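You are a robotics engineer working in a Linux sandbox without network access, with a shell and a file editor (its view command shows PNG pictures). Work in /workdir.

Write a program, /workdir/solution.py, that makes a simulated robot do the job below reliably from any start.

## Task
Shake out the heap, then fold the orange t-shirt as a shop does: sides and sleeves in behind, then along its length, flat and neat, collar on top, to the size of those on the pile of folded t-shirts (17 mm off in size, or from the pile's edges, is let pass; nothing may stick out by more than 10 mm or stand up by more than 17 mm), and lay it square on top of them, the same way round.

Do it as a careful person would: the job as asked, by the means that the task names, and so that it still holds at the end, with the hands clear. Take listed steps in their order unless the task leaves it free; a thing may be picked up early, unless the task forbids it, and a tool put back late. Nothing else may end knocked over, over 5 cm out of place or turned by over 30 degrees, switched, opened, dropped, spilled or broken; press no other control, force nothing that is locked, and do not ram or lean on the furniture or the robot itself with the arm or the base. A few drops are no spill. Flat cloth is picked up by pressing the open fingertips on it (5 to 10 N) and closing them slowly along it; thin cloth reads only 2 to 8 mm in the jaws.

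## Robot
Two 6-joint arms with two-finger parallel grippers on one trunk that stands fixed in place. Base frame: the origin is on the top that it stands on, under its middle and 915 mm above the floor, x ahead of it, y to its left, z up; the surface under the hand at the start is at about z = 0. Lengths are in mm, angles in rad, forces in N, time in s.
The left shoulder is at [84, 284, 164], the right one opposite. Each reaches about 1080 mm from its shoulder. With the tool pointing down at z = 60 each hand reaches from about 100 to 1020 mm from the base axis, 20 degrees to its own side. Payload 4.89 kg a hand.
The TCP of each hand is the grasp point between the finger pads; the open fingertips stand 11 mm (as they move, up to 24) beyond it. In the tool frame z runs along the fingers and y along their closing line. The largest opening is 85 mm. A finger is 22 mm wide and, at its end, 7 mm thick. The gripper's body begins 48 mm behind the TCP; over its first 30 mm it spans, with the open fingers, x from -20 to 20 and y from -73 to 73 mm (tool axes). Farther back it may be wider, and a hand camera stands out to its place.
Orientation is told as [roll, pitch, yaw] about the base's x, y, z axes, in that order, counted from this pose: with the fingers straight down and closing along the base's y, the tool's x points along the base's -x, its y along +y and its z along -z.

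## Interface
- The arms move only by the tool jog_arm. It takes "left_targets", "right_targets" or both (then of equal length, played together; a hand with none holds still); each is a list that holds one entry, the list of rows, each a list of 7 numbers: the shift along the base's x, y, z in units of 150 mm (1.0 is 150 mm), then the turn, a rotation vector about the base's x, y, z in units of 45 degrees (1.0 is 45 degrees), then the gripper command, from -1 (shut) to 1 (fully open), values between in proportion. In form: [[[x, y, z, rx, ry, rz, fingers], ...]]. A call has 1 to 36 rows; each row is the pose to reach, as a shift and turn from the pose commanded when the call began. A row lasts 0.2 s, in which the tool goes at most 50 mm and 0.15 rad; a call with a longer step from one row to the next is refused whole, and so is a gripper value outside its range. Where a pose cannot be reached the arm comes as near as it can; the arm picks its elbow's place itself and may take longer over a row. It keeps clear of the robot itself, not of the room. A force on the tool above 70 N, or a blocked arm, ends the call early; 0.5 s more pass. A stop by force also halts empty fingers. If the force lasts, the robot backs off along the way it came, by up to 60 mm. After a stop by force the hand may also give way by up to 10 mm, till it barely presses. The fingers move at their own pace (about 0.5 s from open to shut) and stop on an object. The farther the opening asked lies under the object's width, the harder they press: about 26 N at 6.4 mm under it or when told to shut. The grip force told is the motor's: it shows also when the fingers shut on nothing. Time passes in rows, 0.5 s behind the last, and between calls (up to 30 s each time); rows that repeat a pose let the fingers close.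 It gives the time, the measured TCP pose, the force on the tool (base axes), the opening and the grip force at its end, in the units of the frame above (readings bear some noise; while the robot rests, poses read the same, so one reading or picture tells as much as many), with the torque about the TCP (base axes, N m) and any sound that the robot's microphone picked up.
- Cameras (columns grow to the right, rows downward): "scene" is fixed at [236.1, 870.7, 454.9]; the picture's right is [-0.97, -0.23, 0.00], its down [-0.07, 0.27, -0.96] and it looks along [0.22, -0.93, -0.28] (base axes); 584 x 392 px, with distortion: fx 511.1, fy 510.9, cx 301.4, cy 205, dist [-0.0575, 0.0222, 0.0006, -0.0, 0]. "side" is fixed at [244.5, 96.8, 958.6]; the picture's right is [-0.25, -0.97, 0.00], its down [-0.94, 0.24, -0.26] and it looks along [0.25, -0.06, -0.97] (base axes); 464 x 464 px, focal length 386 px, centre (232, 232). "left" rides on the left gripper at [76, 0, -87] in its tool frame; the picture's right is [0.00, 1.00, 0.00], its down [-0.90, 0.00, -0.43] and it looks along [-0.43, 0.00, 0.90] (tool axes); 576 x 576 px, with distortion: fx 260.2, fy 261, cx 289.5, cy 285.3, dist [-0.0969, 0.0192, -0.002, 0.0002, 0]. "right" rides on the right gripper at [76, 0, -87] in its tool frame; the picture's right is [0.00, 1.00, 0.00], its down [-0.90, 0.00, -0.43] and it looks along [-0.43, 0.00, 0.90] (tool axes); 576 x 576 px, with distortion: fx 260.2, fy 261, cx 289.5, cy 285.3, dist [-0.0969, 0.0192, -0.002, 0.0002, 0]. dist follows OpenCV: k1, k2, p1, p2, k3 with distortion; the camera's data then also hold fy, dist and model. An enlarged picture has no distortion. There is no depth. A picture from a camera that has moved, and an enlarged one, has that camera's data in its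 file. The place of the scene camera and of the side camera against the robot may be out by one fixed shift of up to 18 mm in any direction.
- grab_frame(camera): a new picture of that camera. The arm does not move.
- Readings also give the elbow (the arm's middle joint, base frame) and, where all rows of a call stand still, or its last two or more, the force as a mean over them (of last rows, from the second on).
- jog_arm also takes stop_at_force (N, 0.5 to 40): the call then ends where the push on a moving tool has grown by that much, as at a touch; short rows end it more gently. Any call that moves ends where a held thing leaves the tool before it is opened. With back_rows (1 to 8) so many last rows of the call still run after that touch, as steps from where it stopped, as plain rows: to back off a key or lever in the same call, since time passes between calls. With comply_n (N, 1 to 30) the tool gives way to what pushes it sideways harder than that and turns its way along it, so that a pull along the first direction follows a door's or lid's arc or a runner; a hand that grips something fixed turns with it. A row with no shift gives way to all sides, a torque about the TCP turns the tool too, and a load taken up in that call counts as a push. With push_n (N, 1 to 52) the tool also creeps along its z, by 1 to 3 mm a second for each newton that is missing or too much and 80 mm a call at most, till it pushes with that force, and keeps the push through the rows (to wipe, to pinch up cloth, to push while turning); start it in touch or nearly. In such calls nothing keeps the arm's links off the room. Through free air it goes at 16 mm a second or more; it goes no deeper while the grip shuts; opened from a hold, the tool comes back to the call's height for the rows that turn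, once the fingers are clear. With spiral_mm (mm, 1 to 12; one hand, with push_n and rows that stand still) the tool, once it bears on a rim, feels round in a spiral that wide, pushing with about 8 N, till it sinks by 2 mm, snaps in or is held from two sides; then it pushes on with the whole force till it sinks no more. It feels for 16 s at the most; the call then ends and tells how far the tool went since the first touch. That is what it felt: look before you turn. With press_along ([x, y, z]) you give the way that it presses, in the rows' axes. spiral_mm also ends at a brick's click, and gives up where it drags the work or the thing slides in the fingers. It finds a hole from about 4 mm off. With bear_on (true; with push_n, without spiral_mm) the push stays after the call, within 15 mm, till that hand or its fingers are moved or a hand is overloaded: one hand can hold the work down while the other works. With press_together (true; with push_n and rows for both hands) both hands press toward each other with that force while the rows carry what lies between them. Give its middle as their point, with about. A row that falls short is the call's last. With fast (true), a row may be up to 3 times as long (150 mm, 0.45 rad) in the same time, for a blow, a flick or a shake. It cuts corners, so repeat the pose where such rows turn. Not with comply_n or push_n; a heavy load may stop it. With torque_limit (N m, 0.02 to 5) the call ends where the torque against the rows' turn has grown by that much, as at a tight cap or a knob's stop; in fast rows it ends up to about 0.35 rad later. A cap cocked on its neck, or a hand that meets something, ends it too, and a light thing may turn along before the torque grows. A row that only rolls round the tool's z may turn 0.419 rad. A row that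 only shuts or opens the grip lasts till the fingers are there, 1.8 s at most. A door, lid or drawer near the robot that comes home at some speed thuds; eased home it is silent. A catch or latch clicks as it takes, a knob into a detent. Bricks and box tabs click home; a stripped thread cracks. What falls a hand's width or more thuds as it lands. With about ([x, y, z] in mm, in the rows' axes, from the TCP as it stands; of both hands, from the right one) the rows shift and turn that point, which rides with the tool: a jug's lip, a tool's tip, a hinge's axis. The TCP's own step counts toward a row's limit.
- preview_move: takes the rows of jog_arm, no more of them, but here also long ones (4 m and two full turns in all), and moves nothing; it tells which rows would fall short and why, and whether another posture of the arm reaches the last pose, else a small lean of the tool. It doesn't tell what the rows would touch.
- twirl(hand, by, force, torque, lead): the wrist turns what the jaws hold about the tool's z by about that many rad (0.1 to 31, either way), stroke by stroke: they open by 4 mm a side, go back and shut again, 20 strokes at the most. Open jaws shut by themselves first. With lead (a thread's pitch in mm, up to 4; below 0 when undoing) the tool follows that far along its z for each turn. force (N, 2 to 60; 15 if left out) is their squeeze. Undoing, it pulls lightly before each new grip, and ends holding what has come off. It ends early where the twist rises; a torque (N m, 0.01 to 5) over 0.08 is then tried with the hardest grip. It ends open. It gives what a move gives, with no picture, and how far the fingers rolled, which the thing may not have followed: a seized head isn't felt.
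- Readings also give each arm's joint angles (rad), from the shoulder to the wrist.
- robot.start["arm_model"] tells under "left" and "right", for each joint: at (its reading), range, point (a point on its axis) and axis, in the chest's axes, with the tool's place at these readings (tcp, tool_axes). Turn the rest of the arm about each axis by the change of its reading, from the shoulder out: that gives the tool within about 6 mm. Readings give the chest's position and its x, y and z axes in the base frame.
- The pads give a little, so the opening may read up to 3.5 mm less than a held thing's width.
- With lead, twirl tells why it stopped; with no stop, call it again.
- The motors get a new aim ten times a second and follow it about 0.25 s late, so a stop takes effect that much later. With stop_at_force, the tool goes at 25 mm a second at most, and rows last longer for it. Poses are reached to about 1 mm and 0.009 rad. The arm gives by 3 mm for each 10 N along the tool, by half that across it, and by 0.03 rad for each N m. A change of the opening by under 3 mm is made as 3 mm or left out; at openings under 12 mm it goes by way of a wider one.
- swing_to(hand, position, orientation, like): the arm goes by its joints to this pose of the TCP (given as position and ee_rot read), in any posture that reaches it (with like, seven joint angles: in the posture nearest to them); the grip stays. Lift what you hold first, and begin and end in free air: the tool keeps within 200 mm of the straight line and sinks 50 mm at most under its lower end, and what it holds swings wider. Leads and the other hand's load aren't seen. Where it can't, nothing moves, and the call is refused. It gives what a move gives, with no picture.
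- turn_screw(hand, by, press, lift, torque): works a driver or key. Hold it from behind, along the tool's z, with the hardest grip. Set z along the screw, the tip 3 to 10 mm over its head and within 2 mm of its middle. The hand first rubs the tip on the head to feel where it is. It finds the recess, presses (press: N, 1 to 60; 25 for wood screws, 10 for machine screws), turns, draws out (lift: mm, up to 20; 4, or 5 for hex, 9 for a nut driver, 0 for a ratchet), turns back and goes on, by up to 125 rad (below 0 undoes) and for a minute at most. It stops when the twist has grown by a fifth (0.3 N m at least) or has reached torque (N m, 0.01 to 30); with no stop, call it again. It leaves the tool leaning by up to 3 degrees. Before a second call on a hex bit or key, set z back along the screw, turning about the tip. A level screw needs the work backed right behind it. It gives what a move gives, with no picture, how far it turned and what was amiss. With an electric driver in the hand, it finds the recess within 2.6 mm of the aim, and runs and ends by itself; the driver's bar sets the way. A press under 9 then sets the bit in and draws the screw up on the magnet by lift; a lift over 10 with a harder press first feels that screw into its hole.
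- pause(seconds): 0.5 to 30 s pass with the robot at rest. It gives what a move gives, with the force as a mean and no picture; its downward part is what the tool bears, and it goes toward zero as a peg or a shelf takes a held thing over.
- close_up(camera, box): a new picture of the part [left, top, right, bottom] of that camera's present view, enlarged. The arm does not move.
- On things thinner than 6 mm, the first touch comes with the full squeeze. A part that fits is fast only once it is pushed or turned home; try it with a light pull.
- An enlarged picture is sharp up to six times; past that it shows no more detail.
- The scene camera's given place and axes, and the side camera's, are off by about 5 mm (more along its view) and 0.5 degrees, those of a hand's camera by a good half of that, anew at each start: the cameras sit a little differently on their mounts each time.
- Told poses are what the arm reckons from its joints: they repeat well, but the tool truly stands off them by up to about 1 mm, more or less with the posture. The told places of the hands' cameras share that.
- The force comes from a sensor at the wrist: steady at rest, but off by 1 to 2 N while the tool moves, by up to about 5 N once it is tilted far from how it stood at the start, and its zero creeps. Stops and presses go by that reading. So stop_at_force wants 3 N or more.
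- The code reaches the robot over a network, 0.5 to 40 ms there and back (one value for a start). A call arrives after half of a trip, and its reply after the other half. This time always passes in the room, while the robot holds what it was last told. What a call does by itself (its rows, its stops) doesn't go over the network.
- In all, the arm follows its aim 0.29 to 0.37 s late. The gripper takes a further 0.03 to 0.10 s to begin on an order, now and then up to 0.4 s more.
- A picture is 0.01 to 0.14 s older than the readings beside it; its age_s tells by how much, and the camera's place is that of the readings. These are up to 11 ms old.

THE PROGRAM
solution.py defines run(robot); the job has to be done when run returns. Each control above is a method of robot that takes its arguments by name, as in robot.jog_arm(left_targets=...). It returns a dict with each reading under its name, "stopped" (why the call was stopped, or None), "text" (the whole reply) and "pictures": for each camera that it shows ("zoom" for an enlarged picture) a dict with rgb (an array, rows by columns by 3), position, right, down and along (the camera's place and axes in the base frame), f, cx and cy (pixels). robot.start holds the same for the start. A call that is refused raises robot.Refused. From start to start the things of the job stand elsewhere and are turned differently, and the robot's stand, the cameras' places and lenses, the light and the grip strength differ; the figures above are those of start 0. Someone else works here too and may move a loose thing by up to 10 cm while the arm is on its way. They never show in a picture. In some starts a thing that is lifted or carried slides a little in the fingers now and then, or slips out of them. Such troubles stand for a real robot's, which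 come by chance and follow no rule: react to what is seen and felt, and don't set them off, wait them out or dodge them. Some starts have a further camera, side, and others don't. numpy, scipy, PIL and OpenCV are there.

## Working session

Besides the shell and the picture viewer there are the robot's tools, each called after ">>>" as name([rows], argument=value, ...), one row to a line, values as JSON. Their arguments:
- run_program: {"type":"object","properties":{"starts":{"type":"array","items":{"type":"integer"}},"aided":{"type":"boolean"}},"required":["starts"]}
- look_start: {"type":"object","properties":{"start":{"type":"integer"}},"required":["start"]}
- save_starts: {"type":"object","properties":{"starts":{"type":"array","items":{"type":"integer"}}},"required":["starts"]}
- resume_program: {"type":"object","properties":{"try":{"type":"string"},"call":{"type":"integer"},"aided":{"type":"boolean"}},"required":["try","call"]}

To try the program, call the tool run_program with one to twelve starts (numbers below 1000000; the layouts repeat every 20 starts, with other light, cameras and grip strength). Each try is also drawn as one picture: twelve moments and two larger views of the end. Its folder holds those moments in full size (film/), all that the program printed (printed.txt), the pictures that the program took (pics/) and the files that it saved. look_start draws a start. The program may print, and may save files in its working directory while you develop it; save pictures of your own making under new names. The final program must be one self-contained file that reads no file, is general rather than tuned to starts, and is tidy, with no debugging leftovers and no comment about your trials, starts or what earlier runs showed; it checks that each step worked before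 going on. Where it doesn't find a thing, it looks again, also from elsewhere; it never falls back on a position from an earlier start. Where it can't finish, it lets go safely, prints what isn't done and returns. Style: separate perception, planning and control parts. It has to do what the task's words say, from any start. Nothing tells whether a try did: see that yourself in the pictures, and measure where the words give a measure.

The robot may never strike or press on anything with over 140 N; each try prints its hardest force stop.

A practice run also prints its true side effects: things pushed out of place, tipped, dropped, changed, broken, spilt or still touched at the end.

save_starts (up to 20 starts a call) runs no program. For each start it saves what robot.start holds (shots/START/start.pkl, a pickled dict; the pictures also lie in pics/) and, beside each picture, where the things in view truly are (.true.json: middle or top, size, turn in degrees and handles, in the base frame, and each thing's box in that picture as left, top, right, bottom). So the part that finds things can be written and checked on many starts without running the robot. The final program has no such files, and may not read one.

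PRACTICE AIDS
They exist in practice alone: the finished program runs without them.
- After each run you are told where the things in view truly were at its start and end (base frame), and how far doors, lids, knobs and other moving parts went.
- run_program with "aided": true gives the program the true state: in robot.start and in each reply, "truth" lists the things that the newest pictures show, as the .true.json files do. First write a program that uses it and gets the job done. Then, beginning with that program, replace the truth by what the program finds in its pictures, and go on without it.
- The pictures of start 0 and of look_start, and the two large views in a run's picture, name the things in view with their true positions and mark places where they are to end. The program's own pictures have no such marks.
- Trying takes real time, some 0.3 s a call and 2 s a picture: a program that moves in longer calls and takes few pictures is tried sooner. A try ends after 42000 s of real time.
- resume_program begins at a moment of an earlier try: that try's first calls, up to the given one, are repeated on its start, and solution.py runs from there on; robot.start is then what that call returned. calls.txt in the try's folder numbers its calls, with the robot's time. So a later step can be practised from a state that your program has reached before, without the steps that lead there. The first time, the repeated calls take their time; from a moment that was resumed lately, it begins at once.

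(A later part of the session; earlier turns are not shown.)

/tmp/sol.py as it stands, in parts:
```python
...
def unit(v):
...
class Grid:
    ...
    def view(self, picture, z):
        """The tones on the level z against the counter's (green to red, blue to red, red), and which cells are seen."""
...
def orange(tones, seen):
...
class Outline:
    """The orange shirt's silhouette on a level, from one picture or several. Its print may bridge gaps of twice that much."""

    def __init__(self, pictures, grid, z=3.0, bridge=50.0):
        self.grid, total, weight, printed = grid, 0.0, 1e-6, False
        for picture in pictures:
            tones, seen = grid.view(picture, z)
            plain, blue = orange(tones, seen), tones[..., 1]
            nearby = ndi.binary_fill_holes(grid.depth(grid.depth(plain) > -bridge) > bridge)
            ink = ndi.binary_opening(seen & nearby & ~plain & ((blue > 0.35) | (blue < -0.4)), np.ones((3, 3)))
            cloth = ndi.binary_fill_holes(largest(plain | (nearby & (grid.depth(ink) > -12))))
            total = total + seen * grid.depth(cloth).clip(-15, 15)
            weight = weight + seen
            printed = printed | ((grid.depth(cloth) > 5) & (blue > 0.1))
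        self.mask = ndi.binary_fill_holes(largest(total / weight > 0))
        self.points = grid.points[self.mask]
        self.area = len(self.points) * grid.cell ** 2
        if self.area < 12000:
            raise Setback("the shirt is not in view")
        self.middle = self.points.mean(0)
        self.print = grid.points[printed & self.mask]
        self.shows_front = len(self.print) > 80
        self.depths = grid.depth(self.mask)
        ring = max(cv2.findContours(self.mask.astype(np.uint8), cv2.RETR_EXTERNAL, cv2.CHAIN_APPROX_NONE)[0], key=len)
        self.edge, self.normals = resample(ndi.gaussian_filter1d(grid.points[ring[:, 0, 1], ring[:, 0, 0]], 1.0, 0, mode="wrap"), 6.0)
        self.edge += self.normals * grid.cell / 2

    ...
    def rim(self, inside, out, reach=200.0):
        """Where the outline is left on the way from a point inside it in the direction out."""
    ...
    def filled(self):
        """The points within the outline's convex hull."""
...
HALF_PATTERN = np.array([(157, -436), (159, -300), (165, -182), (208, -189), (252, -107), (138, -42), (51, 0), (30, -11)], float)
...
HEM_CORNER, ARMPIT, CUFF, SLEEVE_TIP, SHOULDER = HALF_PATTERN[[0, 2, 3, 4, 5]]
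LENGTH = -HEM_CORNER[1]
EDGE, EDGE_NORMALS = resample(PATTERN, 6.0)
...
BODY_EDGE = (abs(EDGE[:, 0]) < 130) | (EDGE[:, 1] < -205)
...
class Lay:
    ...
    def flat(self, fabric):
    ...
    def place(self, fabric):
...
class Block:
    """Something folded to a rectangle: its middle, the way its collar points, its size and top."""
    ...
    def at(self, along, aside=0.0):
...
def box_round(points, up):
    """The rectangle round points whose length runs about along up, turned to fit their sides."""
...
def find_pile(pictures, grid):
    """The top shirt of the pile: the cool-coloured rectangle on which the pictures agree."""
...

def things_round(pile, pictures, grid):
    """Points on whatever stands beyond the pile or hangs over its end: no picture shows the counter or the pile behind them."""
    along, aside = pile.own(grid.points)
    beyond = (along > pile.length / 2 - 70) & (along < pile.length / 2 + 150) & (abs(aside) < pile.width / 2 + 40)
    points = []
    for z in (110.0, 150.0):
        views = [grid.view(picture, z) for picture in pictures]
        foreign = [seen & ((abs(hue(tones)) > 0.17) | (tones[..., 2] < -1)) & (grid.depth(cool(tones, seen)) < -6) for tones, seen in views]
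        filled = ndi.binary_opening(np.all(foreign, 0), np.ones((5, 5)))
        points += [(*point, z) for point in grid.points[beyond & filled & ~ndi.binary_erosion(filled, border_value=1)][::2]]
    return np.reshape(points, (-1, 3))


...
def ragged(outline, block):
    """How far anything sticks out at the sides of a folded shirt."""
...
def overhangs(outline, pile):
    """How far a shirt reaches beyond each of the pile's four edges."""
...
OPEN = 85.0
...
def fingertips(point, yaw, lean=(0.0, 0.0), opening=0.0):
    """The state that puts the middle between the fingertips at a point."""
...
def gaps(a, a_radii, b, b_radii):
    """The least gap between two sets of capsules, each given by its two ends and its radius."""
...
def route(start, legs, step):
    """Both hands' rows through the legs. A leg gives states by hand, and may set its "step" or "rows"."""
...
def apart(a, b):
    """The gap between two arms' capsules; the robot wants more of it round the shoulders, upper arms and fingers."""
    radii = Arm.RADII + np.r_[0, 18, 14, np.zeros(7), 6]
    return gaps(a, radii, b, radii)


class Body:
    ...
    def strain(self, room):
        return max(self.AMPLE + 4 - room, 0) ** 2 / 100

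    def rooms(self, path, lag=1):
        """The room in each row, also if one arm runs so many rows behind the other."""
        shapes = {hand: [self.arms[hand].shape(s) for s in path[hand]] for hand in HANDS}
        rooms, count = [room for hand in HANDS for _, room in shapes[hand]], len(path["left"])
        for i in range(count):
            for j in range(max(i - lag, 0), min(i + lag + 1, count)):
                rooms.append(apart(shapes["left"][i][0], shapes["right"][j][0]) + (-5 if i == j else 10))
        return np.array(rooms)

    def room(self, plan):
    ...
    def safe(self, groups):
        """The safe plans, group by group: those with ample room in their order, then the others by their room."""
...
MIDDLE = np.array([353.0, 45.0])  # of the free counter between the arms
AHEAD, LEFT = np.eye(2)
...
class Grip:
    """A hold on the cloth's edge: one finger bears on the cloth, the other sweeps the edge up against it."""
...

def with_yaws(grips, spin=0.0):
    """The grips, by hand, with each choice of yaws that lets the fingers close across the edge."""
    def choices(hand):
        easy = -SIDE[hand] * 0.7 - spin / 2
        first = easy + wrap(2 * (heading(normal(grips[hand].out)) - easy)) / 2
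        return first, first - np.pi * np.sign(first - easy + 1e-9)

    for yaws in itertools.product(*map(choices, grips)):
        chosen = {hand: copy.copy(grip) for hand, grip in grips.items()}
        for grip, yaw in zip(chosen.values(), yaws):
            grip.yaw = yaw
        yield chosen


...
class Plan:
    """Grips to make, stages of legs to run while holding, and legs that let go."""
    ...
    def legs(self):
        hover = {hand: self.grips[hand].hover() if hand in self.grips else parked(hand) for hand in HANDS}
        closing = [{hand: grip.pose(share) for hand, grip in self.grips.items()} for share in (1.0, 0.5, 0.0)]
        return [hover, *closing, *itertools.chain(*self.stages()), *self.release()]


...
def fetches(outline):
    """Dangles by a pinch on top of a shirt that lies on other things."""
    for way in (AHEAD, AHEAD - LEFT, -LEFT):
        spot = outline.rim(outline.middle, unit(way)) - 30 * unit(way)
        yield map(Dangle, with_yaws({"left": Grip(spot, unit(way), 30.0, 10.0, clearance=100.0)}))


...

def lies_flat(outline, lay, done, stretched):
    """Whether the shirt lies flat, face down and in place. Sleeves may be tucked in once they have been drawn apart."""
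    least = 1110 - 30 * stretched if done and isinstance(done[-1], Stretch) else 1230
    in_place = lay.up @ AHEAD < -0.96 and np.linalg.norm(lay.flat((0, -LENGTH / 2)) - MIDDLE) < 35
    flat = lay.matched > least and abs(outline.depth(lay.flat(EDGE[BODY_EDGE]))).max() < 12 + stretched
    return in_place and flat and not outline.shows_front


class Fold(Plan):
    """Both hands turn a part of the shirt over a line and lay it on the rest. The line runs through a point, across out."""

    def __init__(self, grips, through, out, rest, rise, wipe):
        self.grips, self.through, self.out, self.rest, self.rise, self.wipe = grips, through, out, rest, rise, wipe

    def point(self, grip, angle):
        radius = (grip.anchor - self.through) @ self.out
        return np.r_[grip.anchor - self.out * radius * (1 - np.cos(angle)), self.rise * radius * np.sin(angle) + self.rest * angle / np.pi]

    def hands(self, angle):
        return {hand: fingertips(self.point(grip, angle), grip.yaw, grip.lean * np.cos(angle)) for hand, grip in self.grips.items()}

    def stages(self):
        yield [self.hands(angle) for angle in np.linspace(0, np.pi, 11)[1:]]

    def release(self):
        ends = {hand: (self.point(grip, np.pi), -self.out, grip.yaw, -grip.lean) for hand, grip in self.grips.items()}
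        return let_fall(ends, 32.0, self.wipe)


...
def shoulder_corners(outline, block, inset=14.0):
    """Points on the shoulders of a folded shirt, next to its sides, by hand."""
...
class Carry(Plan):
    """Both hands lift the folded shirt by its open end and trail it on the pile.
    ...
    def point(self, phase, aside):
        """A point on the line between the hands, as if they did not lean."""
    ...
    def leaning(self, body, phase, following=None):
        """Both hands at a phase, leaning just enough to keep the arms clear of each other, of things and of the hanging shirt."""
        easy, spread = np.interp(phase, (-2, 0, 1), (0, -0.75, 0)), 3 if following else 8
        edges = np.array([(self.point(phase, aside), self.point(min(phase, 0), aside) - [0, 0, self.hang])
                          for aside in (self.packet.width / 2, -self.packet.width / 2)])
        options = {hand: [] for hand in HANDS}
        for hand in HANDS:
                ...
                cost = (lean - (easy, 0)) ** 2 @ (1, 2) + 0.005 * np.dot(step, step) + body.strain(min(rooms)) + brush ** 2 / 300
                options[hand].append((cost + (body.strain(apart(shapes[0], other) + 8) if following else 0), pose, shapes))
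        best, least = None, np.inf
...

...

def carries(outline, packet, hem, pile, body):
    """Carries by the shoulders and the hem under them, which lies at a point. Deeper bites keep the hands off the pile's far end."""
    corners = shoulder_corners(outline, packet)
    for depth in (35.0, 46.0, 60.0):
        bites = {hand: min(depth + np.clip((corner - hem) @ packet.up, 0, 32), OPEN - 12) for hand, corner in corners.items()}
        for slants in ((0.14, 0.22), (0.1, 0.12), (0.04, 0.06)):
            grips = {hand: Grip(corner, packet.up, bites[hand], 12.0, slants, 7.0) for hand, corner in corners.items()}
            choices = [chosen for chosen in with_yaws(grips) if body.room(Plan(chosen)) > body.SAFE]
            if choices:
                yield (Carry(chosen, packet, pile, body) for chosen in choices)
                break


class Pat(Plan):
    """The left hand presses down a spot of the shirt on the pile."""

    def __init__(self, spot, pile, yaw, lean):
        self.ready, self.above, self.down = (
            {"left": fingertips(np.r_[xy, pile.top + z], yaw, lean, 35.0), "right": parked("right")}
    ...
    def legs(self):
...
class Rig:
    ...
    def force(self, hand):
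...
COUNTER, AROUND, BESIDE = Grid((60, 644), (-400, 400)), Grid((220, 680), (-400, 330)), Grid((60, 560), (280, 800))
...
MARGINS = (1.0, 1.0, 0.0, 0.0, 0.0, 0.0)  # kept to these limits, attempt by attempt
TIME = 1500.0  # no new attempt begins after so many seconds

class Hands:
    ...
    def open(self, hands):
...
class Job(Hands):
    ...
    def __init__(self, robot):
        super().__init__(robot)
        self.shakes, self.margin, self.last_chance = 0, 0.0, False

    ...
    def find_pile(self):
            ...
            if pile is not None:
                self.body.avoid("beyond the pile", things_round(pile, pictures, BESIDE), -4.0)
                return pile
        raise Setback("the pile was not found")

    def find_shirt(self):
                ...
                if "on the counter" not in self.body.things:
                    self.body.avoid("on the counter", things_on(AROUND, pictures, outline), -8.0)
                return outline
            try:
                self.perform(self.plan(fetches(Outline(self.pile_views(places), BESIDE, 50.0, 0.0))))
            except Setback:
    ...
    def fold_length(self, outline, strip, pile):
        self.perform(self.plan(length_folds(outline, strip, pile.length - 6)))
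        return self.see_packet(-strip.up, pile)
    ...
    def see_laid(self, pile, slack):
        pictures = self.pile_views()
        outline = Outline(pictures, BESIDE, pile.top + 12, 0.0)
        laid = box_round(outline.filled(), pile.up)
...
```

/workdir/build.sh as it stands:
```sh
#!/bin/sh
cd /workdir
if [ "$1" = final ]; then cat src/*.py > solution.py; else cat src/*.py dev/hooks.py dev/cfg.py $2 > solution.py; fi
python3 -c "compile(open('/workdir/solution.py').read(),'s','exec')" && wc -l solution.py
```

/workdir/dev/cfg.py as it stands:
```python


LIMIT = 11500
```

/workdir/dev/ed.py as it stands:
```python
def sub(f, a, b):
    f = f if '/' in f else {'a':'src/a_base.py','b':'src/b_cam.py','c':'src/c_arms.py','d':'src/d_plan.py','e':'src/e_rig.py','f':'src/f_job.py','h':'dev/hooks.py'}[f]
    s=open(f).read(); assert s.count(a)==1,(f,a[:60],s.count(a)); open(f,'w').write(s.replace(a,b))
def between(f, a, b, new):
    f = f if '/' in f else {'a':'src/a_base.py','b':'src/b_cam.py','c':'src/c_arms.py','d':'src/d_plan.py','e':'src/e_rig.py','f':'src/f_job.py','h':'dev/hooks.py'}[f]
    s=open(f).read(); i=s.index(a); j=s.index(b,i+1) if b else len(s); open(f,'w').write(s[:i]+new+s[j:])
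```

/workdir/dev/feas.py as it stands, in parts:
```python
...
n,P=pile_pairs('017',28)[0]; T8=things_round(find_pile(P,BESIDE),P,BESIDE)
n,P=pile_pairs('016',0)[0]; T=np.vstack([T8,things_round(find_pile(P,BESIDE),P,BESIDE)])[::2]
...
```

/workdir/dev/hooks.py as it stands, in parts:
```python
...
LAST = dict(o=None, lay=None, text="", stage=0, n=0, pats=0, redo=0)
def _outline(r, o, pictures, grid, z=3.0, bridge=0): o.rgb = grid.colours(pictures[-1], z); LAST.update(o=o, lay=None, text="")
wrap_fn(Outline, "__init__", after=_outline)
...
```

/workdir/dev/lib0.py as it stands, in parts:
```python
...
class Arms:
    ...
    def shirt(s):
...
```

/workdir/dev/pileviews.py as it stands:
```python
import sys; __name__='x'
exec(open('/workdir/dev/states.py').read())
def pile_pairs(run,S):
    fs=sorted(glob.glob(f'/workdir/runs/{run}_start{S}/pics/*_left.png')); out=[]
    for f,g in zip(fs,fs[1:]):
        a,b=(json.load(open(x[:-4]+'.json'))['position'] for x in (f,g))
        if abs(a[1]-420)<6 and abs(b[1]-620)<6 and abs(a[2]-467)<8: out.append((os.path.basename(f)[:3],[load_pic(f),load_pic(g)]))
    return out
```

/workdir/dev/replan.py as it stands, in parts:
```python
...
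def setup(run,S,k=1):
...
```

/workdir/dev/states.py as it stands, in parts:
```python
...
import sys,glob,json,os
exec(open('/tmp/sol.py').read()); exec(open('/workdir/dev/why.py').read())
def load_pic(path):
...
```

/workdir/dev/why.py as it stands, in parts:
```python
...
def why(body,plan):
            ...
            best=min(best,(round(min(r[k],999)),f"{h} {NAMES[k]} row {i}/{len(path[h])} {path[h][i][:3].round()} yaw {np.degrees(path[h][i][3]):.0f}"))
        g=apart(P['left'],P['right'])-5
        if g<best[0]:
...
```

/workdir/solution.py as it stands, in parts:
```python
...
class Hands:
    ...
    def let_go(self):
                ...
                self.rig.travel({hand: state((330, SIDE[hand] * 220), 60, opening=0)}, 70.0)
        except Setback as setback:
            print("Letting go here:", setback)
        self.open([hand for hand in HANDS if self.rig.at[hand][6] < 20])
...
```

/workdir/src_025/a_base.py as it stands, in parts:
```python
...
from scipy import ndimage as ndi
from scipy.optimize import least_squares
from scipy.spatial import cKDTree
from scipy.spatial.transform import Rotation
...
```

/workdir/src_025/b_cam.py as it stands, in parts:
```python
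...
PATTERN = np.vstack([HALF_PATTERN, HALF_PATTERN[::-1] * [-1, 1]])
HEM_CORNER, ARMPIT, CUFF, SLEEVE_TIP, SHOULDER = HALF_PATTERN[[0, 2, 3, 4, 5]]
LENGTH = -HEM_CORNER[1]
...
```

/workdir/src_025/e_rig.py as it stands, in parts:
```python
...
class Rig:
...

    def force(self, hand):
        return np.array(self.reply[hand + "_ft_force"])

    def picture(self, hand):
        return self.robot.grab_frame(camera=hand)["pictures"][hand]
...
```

View /tmp/m.png

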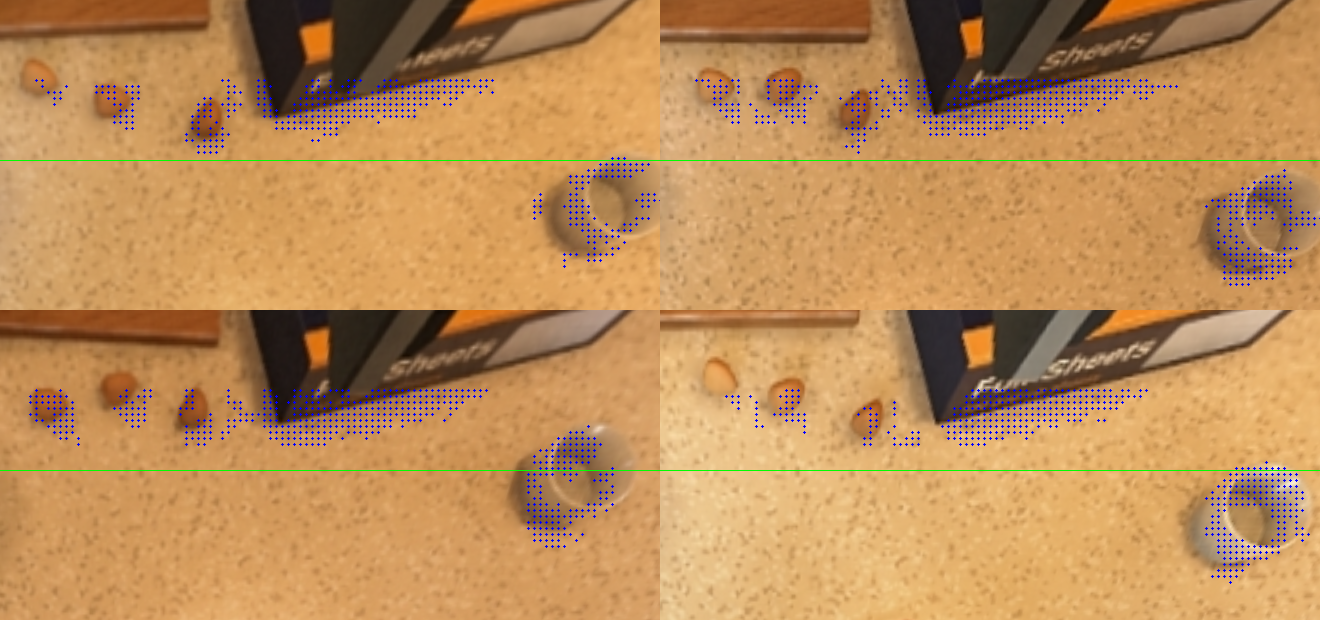

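```bash
cd /workdir; cat > /tmp/e.py <<'E'
exec(open('/workdir/dev/ed.py').read())
# perception: other orange things
sub('b','''    """The orange shirt's silhouette on a level, from one picture or several. Its print may bridge gaps of twice that much."""

    def __init__(self, pictures, grid, z=3.0, bridge=50.0):''','''    """The orange shirt's silhouette on a level, from one picture or several.

    Its print may close gaps of twice the bridge; others marks the cells of orange things that are not the shirt.
    """

    def __init__(self, pictures, grid, z=3.0, bridge=50.0, others=np.False_):''')
sub('b','plain, blue = orange(tones, seen), tones[..., 1]','plain, blue = orange(tones, seen) & ~others, tones[..., 1]')
sub('b','def things_round(pile','''def orange_things(pictures, grid, z):
    return grid.depth(np.any([orange(*grid.view(picture, z)) for picture in pictures], 0)) > -4


def things_round(pile''')
# plans
sub('d','''        closing = [{hand: grip.pose(share) for hand, grip in self.grips.items()} for share in (1.0, 0.5, 0.0)]''',
'''        closing = [{hand: grip.pose(*step) for hand, grip in self.grips.items()} for step in ((1.0, 14.0), (1.0,), (0.5,), (0.0,))]''')
sub('d','''def with_yaws(''','''class Pinch(Grip):
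    """A hold on top of the cloth. Both fingers close alike, so that they do not drag what lies under it."""

    def pose(self, share, lift=0.0):
        return fingertips(np.r_[self.anchor, lift], self.yaw, opening=share * self.opening)


def with_yaws(''')
sub('d','''        spot = outline.rim(outline.middle, unit(way)) - 30 * unit(way)
        yield map(Dangle, with_yaws({"left": Grip(spot, unit(way), 30.0, 10.0, clearance=100.0)}))''',
'''        edge = outline.rim(outline.middle, unit(way))
        yield map(Dangle, with_yaws({"left": Pinch(edge - 15 * unit(way), unit(way), 30.0, 15.0, clearance=100.0)}))''')
between('d','def lies_flat','class Fold','''def lies_flat(outline, lay, stretched):
    """Whether the shirt lies flat, face down and in place. The more often they were drawn apart, the more the sleeves may be tucked in."""
    in_place = lay.up @ AHEAD < -0.96 and np.linalg.norm(lay.flat((0, -LENGTH / 2)) - MIDDLE) < 35
    off = abs(outline.depth(lay.flat(EDGE[BODY_EDGE]))).max()
    return in_place and not outline.shows_front and off < 14 and lay.matched - 12 * off > 1100 - 25 * stretched


''')
between('d','def carries','class Pat','''def carries(outline, packet, hem, pile, body):
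    """Carries by the shoulders and the hem under them, which lies at a point.

    Laying the shirt a little farther on keeps the hands off the left shoulder, a deeper bite keeps them off the pile's far end.
    """
    corners = shoulder_corners(outline, packet)
    for depth, onward in ((35, 0), (35, 3), (46, 0), (35, 6), (60, 0), (48, 6), (35, 10)):
        goal = Block(pile.at(onward), pile.up, pile.width, pile.length, pile.top)
        bites = {hand: min(depth + np.clip((corner - hem) @ packet.up, 0, 32), OPEN - 12) for hand, corner in corners.items()}
        for slants in ((0.14, 0.22), (0.1, 0.12), (0.04, 0.06)):
            grips = {hand: Grip(corner, packet.up, bites[hand], 12.0, slants, 7.0) for hand, corner in corners.items()}
            choices = [chosen for chosen in with_yaws(grips) if body.room(Plan(chosen)) > body.SAFE]
            if choices:
                yield (Carry(chosen, packet, goal, body) for chosen in choices)
                break


''')
sub('f','TIME = 1500.0','TIME = 1200.0')
sub('f','''        self.shakes, self.margin, self.last_chance = 0, 0.0, False''','''        self.shakes, self.margin, self.last_chance, self.others = 0, 0.0, False, np.False_''')
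sub('f','''BESIDE), -4.0)
''','''BESIDE), -4.0)
                self.others = orange_things(pictures, BESIDE, pile.top + 20)
''')
sub('f','outline), -8.0)','outline), -20.0)')
sub('f','BESIDE, 50.0, 0.0))))','BESIDE, 50.0, 0.0, self.others))))')
sub('f','pile.top + 12, 0.0)','pile.top + 12, 0.0, self.others)')
sub('f','lies_flat(outline, lay, done, stretched)','lies_flat(outline, lay, stretched)')
sub('f','pile.length - 6','pile.length - 4')
sub('h','z=3.0, bridge=0):','z=3.0, *a):')
E
python3 /tmp/e.py; sed -i 's/-8.0)/-20.0)/' dev/replan.py; cat src/*.py > /tmp/sol.py; cat dev/mock.py; cat > /tmp/r1.py <<'E'
exec(open('/workdir/dev/replan.py').read())
import time
for S,k in ((26,1),(26,2),(54,1),(54,2),(42,5),(57,1)):
    body,o,packet,hem,pile=setup('025',S,k); t=time.time()
    p=next(body.safe(carries(o,packet,hem,pile,body)),None)
    print(S,round(time.time()-t), p and ((p.pile.middle-pile.middle).round(),[round(x.opening) for x in p.grips.values()],p.grips['left'].slants,why(body,p),body.rooms(route(p.legs()[0],p.legs(),40)).min().round()),flush=True)
PP=pile_pairs('025',88); pile=find_pile(PP[1][1],BESIDE); oth=orange_things(PP[1][1],BESIDE,pile.top+20)
o=Outline(PP[2][1],BESIDE,54,0.0,oth); b=box_round(o.filled(),pile.up); print(b.width,b.length,overhangs(o,pile),ragged(o,b),oth.sum()*4)
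E
python3 /tmp/r1.py
```

```text
# dry run without physics: the drawn shirt follows the plans ideally.  usage: mock.py start [angle] [front]
import sys,os,pickle,numpy as np,cv2,json,glob,time
S=int(sys.argv[1]); D=f'/tmp/mock_start{S}'
os.makedirs(D,exist_ok=True); os.chdir(D); os.system(f'rm -f {D}/*')
exec(compile(open('/workdir/solution.py').read(),'solution.py','exec'))
Rot=Rotation
st=pickle.load(open(f'/workdir/shots/{S%20}/start.pkl','rb'))
for cam in ('side','scene','left'):
    b=[o for o in json.load(open(f'/workdir/shots/{S%20}/pics/000_{cam}.true.json'))['things'] if 'blue' in o['name']]
    if b: break
PILE=Block(np.array(b[0]['centre'][:2]),turn(np.radians(b[0]['yaw']+90))[:,0],178,220)
FINE=np.array([(u,v) for u in np.arange(-258,259,2.) for v in np.arange(-438,3,2.) if cv2.pointPolygonTest(PATTERN.astype(np.float32),(u,v),False)>=0])
INK=(abs(FINE[:,0])<60)&(abs(FINE[:,1]+172)<40)
W=dict(P=(FINE-[0,-218])*[0.35,0.45]+[345,80],front=False,n=0)
def render(pos):
    im=np.zeros((800,1400,3),np.uint8); im[:]=(220,170,110)
    def px(P,z): k=(pos[2]-0)/(pos[2]-z); P=(P-pos[:2])*k; return np.stack([700-P[:,1],400-P[:,0]],1).astype(np.int32)
    cv2.fillPoly(im,[px(np.array([PILE.at(a,s) for a,s in ((-110,89),(-110,-89),(90,-89),(110,-50),(98,0),(110,50),(90,89))]),32)],(95,110,130))
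    for p in px(W['P'],W.get('z',3)): cv2.circle(im,tuple(p.tolist()),2,(200,90,35),-1)
    if W['front']:
        for p in px(W['P'][INK],3): cv2.circle(im,tuple(p.tolist()),2,(60,70,80),-1)
    return dict(rgb=im,position=pos,right=np.array([0,-1,0.]),down=np.array([-1,0,0.]),along=np.array([0,0,-1.]),f=pos[2],cx=700,cy=400)
class R:
    class Refused(Exception): pass
    def __init__(s): s.start=st; s.r=dict(st,text='',stopped=None); s.n=0
    def jog_arm(s,left_targets=None,right_targets=None,fast=False,stop_at_force=None,**kw):
        s.n+=1; r=dict(s.r,stopped='touch' if stop_at_force==3 else None)
        for h,t in (('left',left_targets),('right',right_targets)):
            if t is None: continue
            a=np.vstack([np.zeros(7),t[0]]); assert len(a)<=37 and np.isfinite(a).all() and abs(a[:,6]).max()<=1
            assert np.linalg.norm(np.diff(a[:,:3],axis=0),axis=1).max()*150<=(150 if fast else 50),('long',s.n)
            q=Rot.from_rotvec(a[:,3:6]*np.pi/4); assert (q[1:]*q[:-1].inv()).magnitude().max()<=(0.45 if fast else 0.15),('turn',s.n)
            p=np.array(r[h+'_position'])+a[-1,:3]*150
            if stop_at_force==3 and p[2]<66: p[2]=66
            r[h+'_position']=list(p); r[h+'_ee_rot']=list((q[-1]*Rot.from_euler('xyz',r[h+'_ee_rot'])).as_euler('xyz')); r[h+'_width']=max(2,(a[-1,6]+1)*42.5); n=len(a)-1
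        r['clock']+=n*0.2+0.5; s.r=r; return r
    def preview_move(s,**k): assert len(k['left_targets'][0])<=36; return dict(s.r,text='fine')
    def close_up(s,camera,box): return dict(s.r,pictures={'zoom':render(np.array(s.r[camera+'_position'])+[0,0,87])})
    def pause(s,seconds): s.r=dict(s.r,stopped=None); return s.r
    def grab_frame(s,camera): return dict(s.r,pictures={camera:render(np.array(s.r.get(camera+'_position',[300,300,900.]))+[0,0,87])})
_lf=lies_flat
def lies_flat(o,lay,done,k): return _lf(o,lay,done,k) and k>1
def effect(r,self,plan,*a):
    if isinstance(plan,Stretch): return
    if isinstance(plan,Carry) and LAST['stage']==1: W['Q']=W['P']; W['P']=W['P']-[150,0]
    if LAST['stage']!=len(list(plan.stages())): return
    if isinstance(plan,Carry): W['P']=W['Q']
    if isinstance(plan,Dangle): W['z']=3
    if isinstance(plan,Dangle): W['P']=np.c_[330+FINE[:,0]*0.25,plan.end[1]+SIDE[plan.hand]*(FINE[:,1]*1.1+20)]
    elif isinstance(plan,Relay):
        if plan.stroke or plan.hang!=320:
            hem=plan.hang>410; up=plan.drag*(-1 if hem else 1); v=-416 if hem else plan.hang-436
            over=(turn(plan.spin)@plan.grips['left'].out)@plan.drag<0
            W['P']=plan.end+np.outer(FINE[:,1]-v,up)+np.outer(FINE[:,0],-normal(up)); W['front']=bool(W['front'])!=bool(over)
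        else:
            l=Lay(np.radians(float(sys.argv[2])) if len(sys.argv)>2 else -2.2,(0,0)); l.shift=np.array([310,40])-l.flat((0,-215))+np.array([0,0])
            W['P']=Lay(l.angle,l.shift,((-AHEAD,-255),) ).place(FINE); W['front']=len(sys.argv)>3
    elif isinstance(plan,Fold):
        plan.level=plan.through@plan.out; W['P']=W['P']-np.clip(2*(W['P']@plan.out-plan.level+5),0,None)[:,None]*plan.out+np.clip(W['P']@plan.out-plan.level+5,0,10)[:,None]*plan.out
    else:
        d=W['P']-plan.packet.middle; W['P']=PILE.middle+np.outer(d@plan.packet.up,PILE.up)+np.outer(d@plan.packet.left,PILE.left); W['z']=47
wrap_fn(Job,'run_stage',after=effect)
def _bump(r,rel,*a):
    W['n']+=1
    if W['n']<3: rel.rise[200:210,180:190]=12; rel.rise[80:90,100:110]=9
wrap_fn(Relief,'__init__',after=_bump)
r=R(); t=time.time(); run(r); print('clock',round(r.r['clock']),'calls',r.n,'cpu',round(time.time()-t))
os.system(r"grep -v '^\[' log.txt | grep -v '!!' | cut -c1-170")
26 27 (array([3., 0.]), [62, 56], (0.14, 0.22), (14, 'arms (6, 7) row 21/34 [200. 577. 216.] [192. 415. 223.]'), np.float64(14.0))
26 48 (array([10.,  0.]), [65, 54], (0.14, 0.22), (14, 'arms (6, 7) row 21/34 [200. 575. 217.] [193. 421. 223.]'), np.float64(14.0))
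54 37 (array([3., 0.]), [68, 75], (0.14, 0.22), (14, 'arms (9, 8) row 22/35 [178. 578. 205.] [196. 423. 213.]'), np.float64(14.0))
54 39 (array([3., 0.]), [72, 69], (0.14, 0.22), (14, 'arms (6, 7) row 21/34 [179. 577. 207.] [196. 421. 215.]'), np.float64(14.0))
42 29 (array([ 6., -2.]), [47, 47], (0.14, 0.22), (12, 'arms (6, 7) row 21/34 [209. 612. 232.] [160. 465. 230.]'), np.float64(12.0))
57 7 (array([0., 0.]), [66, 68], (0.14, 0.22), (17, 'left things row 1/34 [569. 122.  34.] yaw -90'), np.float64(17.0))
179.0457888399805 213.78820121725926 [-11.70083789 -13.56033837  -0.8111145    1.12111377] 3.5113202186079064 21616
```

```bash
cd /workdir; cat > /tmp/e.py <<'E'
exec(open('/workdir/dev/ed.py').read())
sub('c','''        return max(self.AMPLE + 4 - room, 0) ** 2 / 100''','''        return max(self.AMPLE + 4 - room, 0) ** 2 / 100 + max(self.SAFE + 2 - room, 0) ** 2 / 2''')
sub('c','''    return gaps(a, radii, b, radii)''','''    return gaps(a, radii, b, radii) - 5''')
sub('c','+ (-5 if i == j else 10))','+ (0 if i == j else 15))')
sub('d','body.strain(apart(shapes[0], other) + 8)','body.strain(apart(shapes[0], other) + 13)')
sub('/workdir/dev/why.py',"apart(P['left'],P['right'])-5","apart(P['left'],P['right'])")
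E
python3 /tmp/e.py; cat src/*.py > /tmp/sol.py; sed -i 's/,flush=True)/,[np.degrees(np.r_[p.path[k]["left"][4:6], p.path[k]["right"][4:6]]).round().astype(int).tolist() for k in (7, 11, -1)],flush=True)/' /tmp/r1.py; python3 /tmp/r1.py; cat dev/feas.py dev/feasall.py
```

```text
26 19 (array([0., 0.]), [62, 56], (0.14, 0.22), (14, 'arms (6, 7) row 20/33 [197. 576. 214.] [189. 415. 223.]'), np.float64(14.0)) [[-75, 23, -46, 11], [-23, 0, -23, 11], [-6, 0, -11, 6]]
26 6 (array([0., 0.]), [65, 54], (0.14, 0.22), (14, 'arms (6, 7) row 21/34 [192. 572. 213.] [186. 421. 221.]'), np.float64(13.0)) [[-75, 23, -52, 11], [-23, 0, -23, 11], [-6, 6, -12, 11]]
54 13 (array([0., 0.]), [68, 75], (0.14, 0.22), (13, 'arms (6, 7) row 22/35 [176. 577. 203.] [193. 422. 213.]'), np.float64(13.0)) [[-79, 22, -48, 9], [-28, -5, -25, 13], [-11, -2, -20, 14]]
54 14 (array([0., 0.]), [72, 69], (0.14, 0.22), (13, 'arms (6, 7) row 22/35 [177. 576. 204.] [193. 420. 215.]'), np.float64(13.0)) [[-79, 22, -48, 10], [-28, -4, -19, 9], [-12, 4, -13, 10]]
42 23 (array([ 6., -2.]), [47, 47], (0.14, 0.22), (12, 'arms (6, 7) row 21/34 [209. 612. 232.] [160. 465. 230.]'), np.float64(12.0)) [[-43, 15, -49, 17], [-18, 0, -27, 10], [6, 16, -20, 13]]
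57 6 (array([0., 0.]), [66, 68], (0.14, 0.22), (17, 'left things row 1/34 [569. 122.  34.] yaw -90'), np.float64(17.0)) [[-54, 6, -44, 14], [-22, -5, -15, 14], [0, 0, -9, 16]]
179.0457888399805 213.78820121725926 [-11.70083789 -13.56033837  -0.8111145    1.12111377] 3.5113202186079064 21616
exec(open('/workdir/dev/pileviews.py').read())
n,P=pile_pairs('017',28)[0]; T8=things_round(find_pile(P,BESIDE),P,BESIDE)
n,P=pile_pairs('016',0)[0]; T=np.vstack([T8,things_round(find_pile(P,BESIDE),P,BESIDE)])[::2]
def true_pile(S):
    K={3:(285,518,-84),12:(303,535,-83),14:(259,518,-82),19:(294,524,-115)}
    if S in K: return Block(np.array(K[S][:2],float),turn(np.radians(K[S][2]+90))[:,0],189,229,42)
    for cam in ('side','scene','left'):
        try: b=[o for o in json.load(open(f'/workdir/shots/{S%20}/pics/000_{cam}.true.json'))['things'] if 'blue' in o['name']]
        except FileNotFoundError: continue
        if b: return Block(np.array(b[0]['centre'][:2]),turn(np.radians(b[0]['yaw']+90))[:,0],189,229,42)
class Box:
    def __init__(s,b): s.b=b
    def depth(s,P):
        al,asd=s.b.own(np.asarray(P,float)); return np.minimum(s.b.length/2-16-al,s.b.width/2-abs(asd))
    rim=Outline.rim
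def feas(S,mid=(470,45),hem=570):
    body=load(S%20); body.avoid('x',T,-4.0); pile=true_pile(S)
    if pile is None: return None
    packet=Block(np.array(mid,float),AHEAD,188,222); p=next(body.safe(carries(Box(packet),packet,np.array([hem,45.]),pile,body)),None)
    if p is None: p=next(next(carries(Box(packet),packet,np.array([hem,45.]),pile,body)))
    return body,pile,p
import sys; A=list(map(int,sys.argv[1:])) or range(20)
exec(open('/workdir/dev/feas.py').read())
import time
for S in A:
    t=time.time(); body,pile,p=feas(S); L=p.legs()
    lag=min(apart(body.arms['left'].shape(a['left'])[0],body.arms['right'].shape(b['right'])[0]) for x,y in zip(L,L[1:]) for a,b in ((x,y),(y,x)))
    print(S,pile.middle,round(np.degrees(heading(pile.up))),'room',round(body.room(p)),'lag',round(lag),'open',round(p.grips['left'].opening),[np.degrees(np.r_[p.path[k]["left"][4:6], p.path[k]["right"][4:6]]).round().astype(int).tolist() for k in (7,-1)],why(body,p)[1][:30],round(time.time()-t),flush=True)
```

```bash
cd /workdir; sed -i 's/def lies_flat(o,lay,done,k): return _lf(o,lay,done,k) and k>1/def lies_flat(o,lay,k): return _lf(o,lay,k) and k>0/' dev/mock.py; ./build.sh; (python3 dev/feasall.py > /tmp/feas.txt 2>&1 &); python3 dev/mock.py 20 | tail -42; sleep 100; cat /tmp/feas.txt
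```

```text
1684 solution.py
pile [302. 514.] 3.0 193 236 32.0 []
    room 57 {'right': 48}
  v1 s20 v1  Dangle
    room 16 {'left': -142, 'right': 0}
  v2 s20 v2  h320 -2 [-1  0]
    room 28 {'left': 54, 'right': 54}
  v3 s20 v3 m840 b189 f0 h380 -60 [0 1]
    room 53 {'left': -6, 'right': -6}
  v4 s20 v4 m1656 b3 f1 h416 -84 [1 0]
    room 17 {'left': 0, 'right': 0}
  v5 s20 v5 m1656 b3 f0 Stretch
    pulled [31, 30]
    sides [158, 160, 162, 164, 200, 179] [157, 160, 163, 163, 200, 182]
    room 17 {'left': 0, 'right': 0}
  v6 s20 v6 m1656 b3 f0 side 1 91 Fold
    sides [85, 85, 89, 89, 91, 93] [158, 158, 162, 164, 200, 181]
    room 36 {'left': 0, 'right': 0}
  v7 s20 v7  side -1 91 Fold
    widths [169, 171, 177, 179, 183, 187]
    room 16 {'left': -90, 'right': 90}
  v8 s20 v8 strip 178 x 436 r6 Fold
  v9 s20 v9 packet 182 x 240 r4 d14
pile [302. 514.] 3.0 193 236 32.0 []
    leans [[-29, -2, -12, 17], [-58, 8, -41, 15], [-23, -1, -18, 11], [0, 0, -6, 11]] hang 160 open [79, 79] (0.14, 0.22)
    room 22 {'left': -91, 'right': 89}
    clear 1
    clear 2
  v10 s20 v10 laid 182 x 241 r3 d13 o[4,3,0,-3] 3
    piles []
    relief 3 rise 0.0
    pat [243.3, 469.9, 70.5, 0.0, -0.2, -0.0, 35.0] 149.4000000000001
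    pat [358.7, 549.9, 70.9, 0.0, -0.0, -0.0, 35.0] 154.8000000000001
    relief 4 rise 0.0
    pat [243.3, 469.9, 70.5, 0.0, -0.2, -0.0, 35.0] 163.70000000000013
    pat [358.7, 549.9, 70.9, 0.0, -0.0, -0.0, 35.0] 169.10000000000014
    relief 5 rise 0.0
  v11 s20 v11 laid 182 x 241 r3 d13 o[4,3,0,-3] 3
    piles []
END
clock 174 calls 104 cpu 26
0 [299. 514.] 5 room 26 lag -17 open 47 [[-52, 1, -41, 14], [0, 0, -7, 11]] right far row 19/34 [281. 424. 5
1 [306. 584.] 23 room 15 lag -39 open 47 [[-39, -10, -27, 20], [-15, 6, 19, 58]] right things row 35/37 [411. 4 17
2 [273. 518.] -19 room 17 lag -6 open 47 [[-31, 17, -49, 17], [-7, -22, -31, 17]] left roll row 33/34 [341. 603. 16
3 [285. 518.] 6 room 25 lag -15 open 47 [[-53, 12, -42, 13], [0, 0, -7, 11]] right far row 19/34 [268. 428. 4
4 [284. 533.] -13 room 18 lag -23 open 47 [[-31, 19, -42, 21], [4, -7, -14, 15]] arms (6, 7) row 21/34 [215. 62 12
5 [300. 500.] -10 room 18 lag -7 open 47 [[-45, 8, -39, 13], [8, -19, -10, 8]] left things row 31/34 [387. 57 12
6 [270. 503.] 1 room 16 lag -16 open 47 [[-69, 16, -46, 11], [-6, 0, -12, 11]] arms (6, 7) row 21/34 [195. 57 12
7 [305. 506.] 4 room 26 lag -15 open 47 [[-52, 2, -41, 14], [6, 0, -1, 11]] right far row 23/34 [275. 418. 5
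```

```bash
cd /workdir; cat > /tmp/e.py <<'E'
exec(open('/workdir/dev/ed.py').read())
sub('f','''    except Setback as setback:
        print("Not done:", setback)''','''    except (Setback, robot.Refused) as reason:
        print("Not done: the shirt does not lie folded on the pile as asked;", reason)''')
E
python3 /tmp/e.py; cat /tmp/feas.txt | tail -12; cat build.sh; ./build.sh final; python3 - <<'E'
import re,ast,collections
s=open('/workdir/solution.py').read(); t=ast.parse(s)
names=set()
for n in ast.walk(t):
    if isinstance(n,(ast.FunctionDef,ast.ClassDef)): names.add(n.name)
    if isinstance(n,ast.Name) and isinstance(n.ctx,ast.Store): names.add(n.id)
    if isinstance(n,ast.Attribute) and isinstance(n.ctx,ast.Store): names.add(n.attr)
    if isinstance(n,ast.arg): names.add(n.arg)
    if isinstance(n,(ast.Import,ast.ImportFrom)): names|={a.asname or a.name for a in n.names}
print([n for n in names if len(re.findall(r'\b'+n+r'\b',s))<2])
print(max(map(len,s.splitlines())), sum(len(l)>140 for l in s.splitlines()))
print([l for l in s.splitlines() if l.startswith('# --')])
E
grep -n '#' solution.py | grep -v '^.*# ---' | cut -c1-200
```

```text
0 [299. 514.] 5 room 26 lag -17 open 47 [[-52, 1, -41, 14], [0, 0, -7, 11]] right far row 19/34 [281. 424. 5
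1 [306. 584.] 23 room 15 lag -39 open 47 [[-39, -10, -27, 20], [-15, 6, 19, 58]] right things row 35/37 [411. 4 17
2 [273. 518.] -19 room 17 lag -6 open 47 [[-31, 17, -49, 17], [-7, -22, -31, 17]] left roll row 33/34 [341. 603. 16
3 [285. 518.] 6 room 25 lag -15 open 47 [[-53, 12, -42, 13], [0, 0, -7, 11]] right far row 19/34 [268. 428. 4
4 [284. 533.] -13 room 18 lag -23 open 47 [[-31, 19, -42, 21], [4, -7, -14, 15]] arms (6, 7) row 21/34 [215. 62 12
5 [300. 500.] -10 room 18 lag -7 open 47 [[-45, 8, -39, 13], [8, -19, -10, 8]] left things row 31/34 [387. 57 12
6 [270. 503.] 1 room 16 lag -16 open 47 [[-69, 16, -46, 11], [-6, 0, -12, 11]] arms (6, 7) row 21/34 [195. 57 12
7 [305. 506.] 4 room 26 lag -15 open 47 [[-52, 2, -41, 14], [6, 0, -1, 11]] right far row 23/34 [275. 418. 5
#!/bin/sh
cd /workdir
if [ "$1" = final ]; then cat src/*.py > solution.py; else cat src/*.py dev/hooks.py dev/cfg.py $2 > solution.py; fi
python3 -c "compile(open('/workdir/solution.py').read(),'s','exec')" && wc -l solution.py
1539 solution.py
['force', 'least_squares', 'CUFF', 'ARMPIT', 'SHOULDER']
147 8
['# ---------------------------------------------------------------- perception', '# ---------------------------------------------------------------- planning', '# ---------------------------------------------------------------- control']
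87:        glaring = rgb[..., 0] > 251  # red at its limit hides how red a thing is
187:# The flat shirt's pattern: u runs across it, v along it from the collar's top.
332:COLLAR_POINTS, ROUNDING = 6.0, 7.5  # what a folded shirt's top face lacks of its whole size
468:# A hand's state is [x, y, z, yaw, lean x, lean y, opening]: the fingers point down, turned by
469:# yaw about the vertical, then swung towards the horizontal direction lean by its length.
531:    FAR, LOW = 686.0, 90.0  # the hand does not go both that far ahead and that low: other things stand there
643:MIDDLE = np.array([353.0, 45.0])  # of the free counter between the arms
798:    LEANS = {"left": (-0.25, 0.0), "right": (0.0, 0.0)}  # the left hand comes close to its shoulder
973:SIDE_LOSS, LENGTH_LOSS = 5.0, 11.0  # a fold's outer edge ends this far short of where the cloth is mirrored
974:TAPER = 0.026  # the sides run together towards the hem, so that its half hides under the collar's
1245:OFF_SIZE, OFF_EDGE, STICK_OUT, STAND_UP = 17.0, 17.0, 10.0, 17.0  # what the task lets pass
1246:SIZE_DOUBT, RISE_DOUBT = 3.0, 3.0  # what the pictures may miss
1247:MARGINS = (1.0, 1.0, 0.0, 0.0, 0.0, 0.0)  # kept to these limits, attempt by attempt
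1248:TIME = 1200.0  # no new attempt begins after so many seconds
```

```bash
cd /workdir; cat > /tmp/e.py <<'E'
exec(open('/workdir/dev/ed.py').read())
sub('a','from scipy.optimize import least_squares\n','')
sub('b','HEM_CORNER, ARMPIT, CUFF, SLEEVE_TIP, SHOULDER = HALF_PATTERN[[0, 2, 3, 4, 5]]','HEM_CORNER, SLEEVE_TIP = HALF_PATTERN[[0, 4]]')
sub('e','''    def force(self, hand):
        return np.array(self.reply[hand + "_ft_force"])

''','')
E
python3 /tmp/e.py; sleep 120; tail -13 /tmp/feas.txt; ./build.sh; python3 dev/mock.py 26 | tail -4
```

```text
6 [270. 503.] 1 room 16 lag -16 open 47 [[-69, 16, -46, 11], [-6, 0, -12, 11]] arms (6, 7) row 21/34 [195. 57 12
7 [305. 506.] 4 room 26 lag -15 open 47 [[-52, 2, -41, 14], [6, 0, -1, 11]] right far row 23/34 [275. 418. 5
8 [360. 621.] -4 room 17 lag -44 open 72 [[-40, 3, -26, 36], [-4, 23, 15, 45]] right things row 32/35 [401. 5 105
9 [291. 510.] -6 room 25 lag -19 open 47 [[-51, 11, -39, 16], [11, -7, -11, 7]] arms (6, 7) row 21/34 [220. 59 5
10 [304. 499.] 4 room 27 lag -12 open 47 [[-58, 2, -35, 9], [0, -6, -1, 11]] arms (2, 8) row 21/34 [221. 57 6
11 [283. 502.] -10 room 19 lag -7 open 47 [[-50, 15, -44, 14], [-4, -23, -16, 9]] arms (6, 7) row 20/33 [218. 59 18
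12 [303. 535.] 7 room 25 lag -25 open 47 [[-41, 1, -37, 19], [0, 0, -2, 17]] right post row 22/34 [249. 440 6
13 [296. 527.] -16 room 17 lag 3 open 47 [[-44, 13, -42, 18], [13, -16, -15, 10]] arms (9, 7) row 7/35 [462. 126 15
14 [259. 518.] 8 room 17 lag -12 open 47 [[-72, 19, -48, 11], [-6, -1, -14, 15]] arms (6, 7) row 21/34 [175. 57 13
15 [305. 526.] -2 room 20 lag -32 open 47 [[-40, 1, -39, 19], [6, 0, -5, 12]] left near row 12/34 [335. 141. 17
16 [275. 532.] 23 room 24 lag -24 open 47 [[-56, 1, -35, 10], [-5, -2, 2, 26]] arms (2, 8) row 21/34 [173. 56 14
17 [284. 527.] 11 room 24 lag -22 open 47 [[-54, 7, -38, 16], [0, 0, -3, 17]] left wrist2 row 12/34 [380. 14 6
18 [285. 510.] 13 room 26 lag -17 open 47 [[-61, 9, -37, 9], [0, 0, -3, 11]] arms (6, 7) row 21/34 [193. 56 7
1680 solution.py
  v11 s26 v11 laid 181 x 240 r3 d12 o[3,3,1,-5] 3
    piles []
END
clock 175 calls 104 cpu 17
```

```bash
cd /workdir; ./build.sh final; cp -r src src_026; grep -c -E 'truth|open\(|imwrite' solution.py; grep -n 'open(' solution.py
```

```text
1535 solution.py
3
1343:    def open(self, hands):
1351:                self.open([OTHER[hand]])
1357:        self.open([hand for hand in HANDS if self.rig.at[hand][6] < 20])
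```

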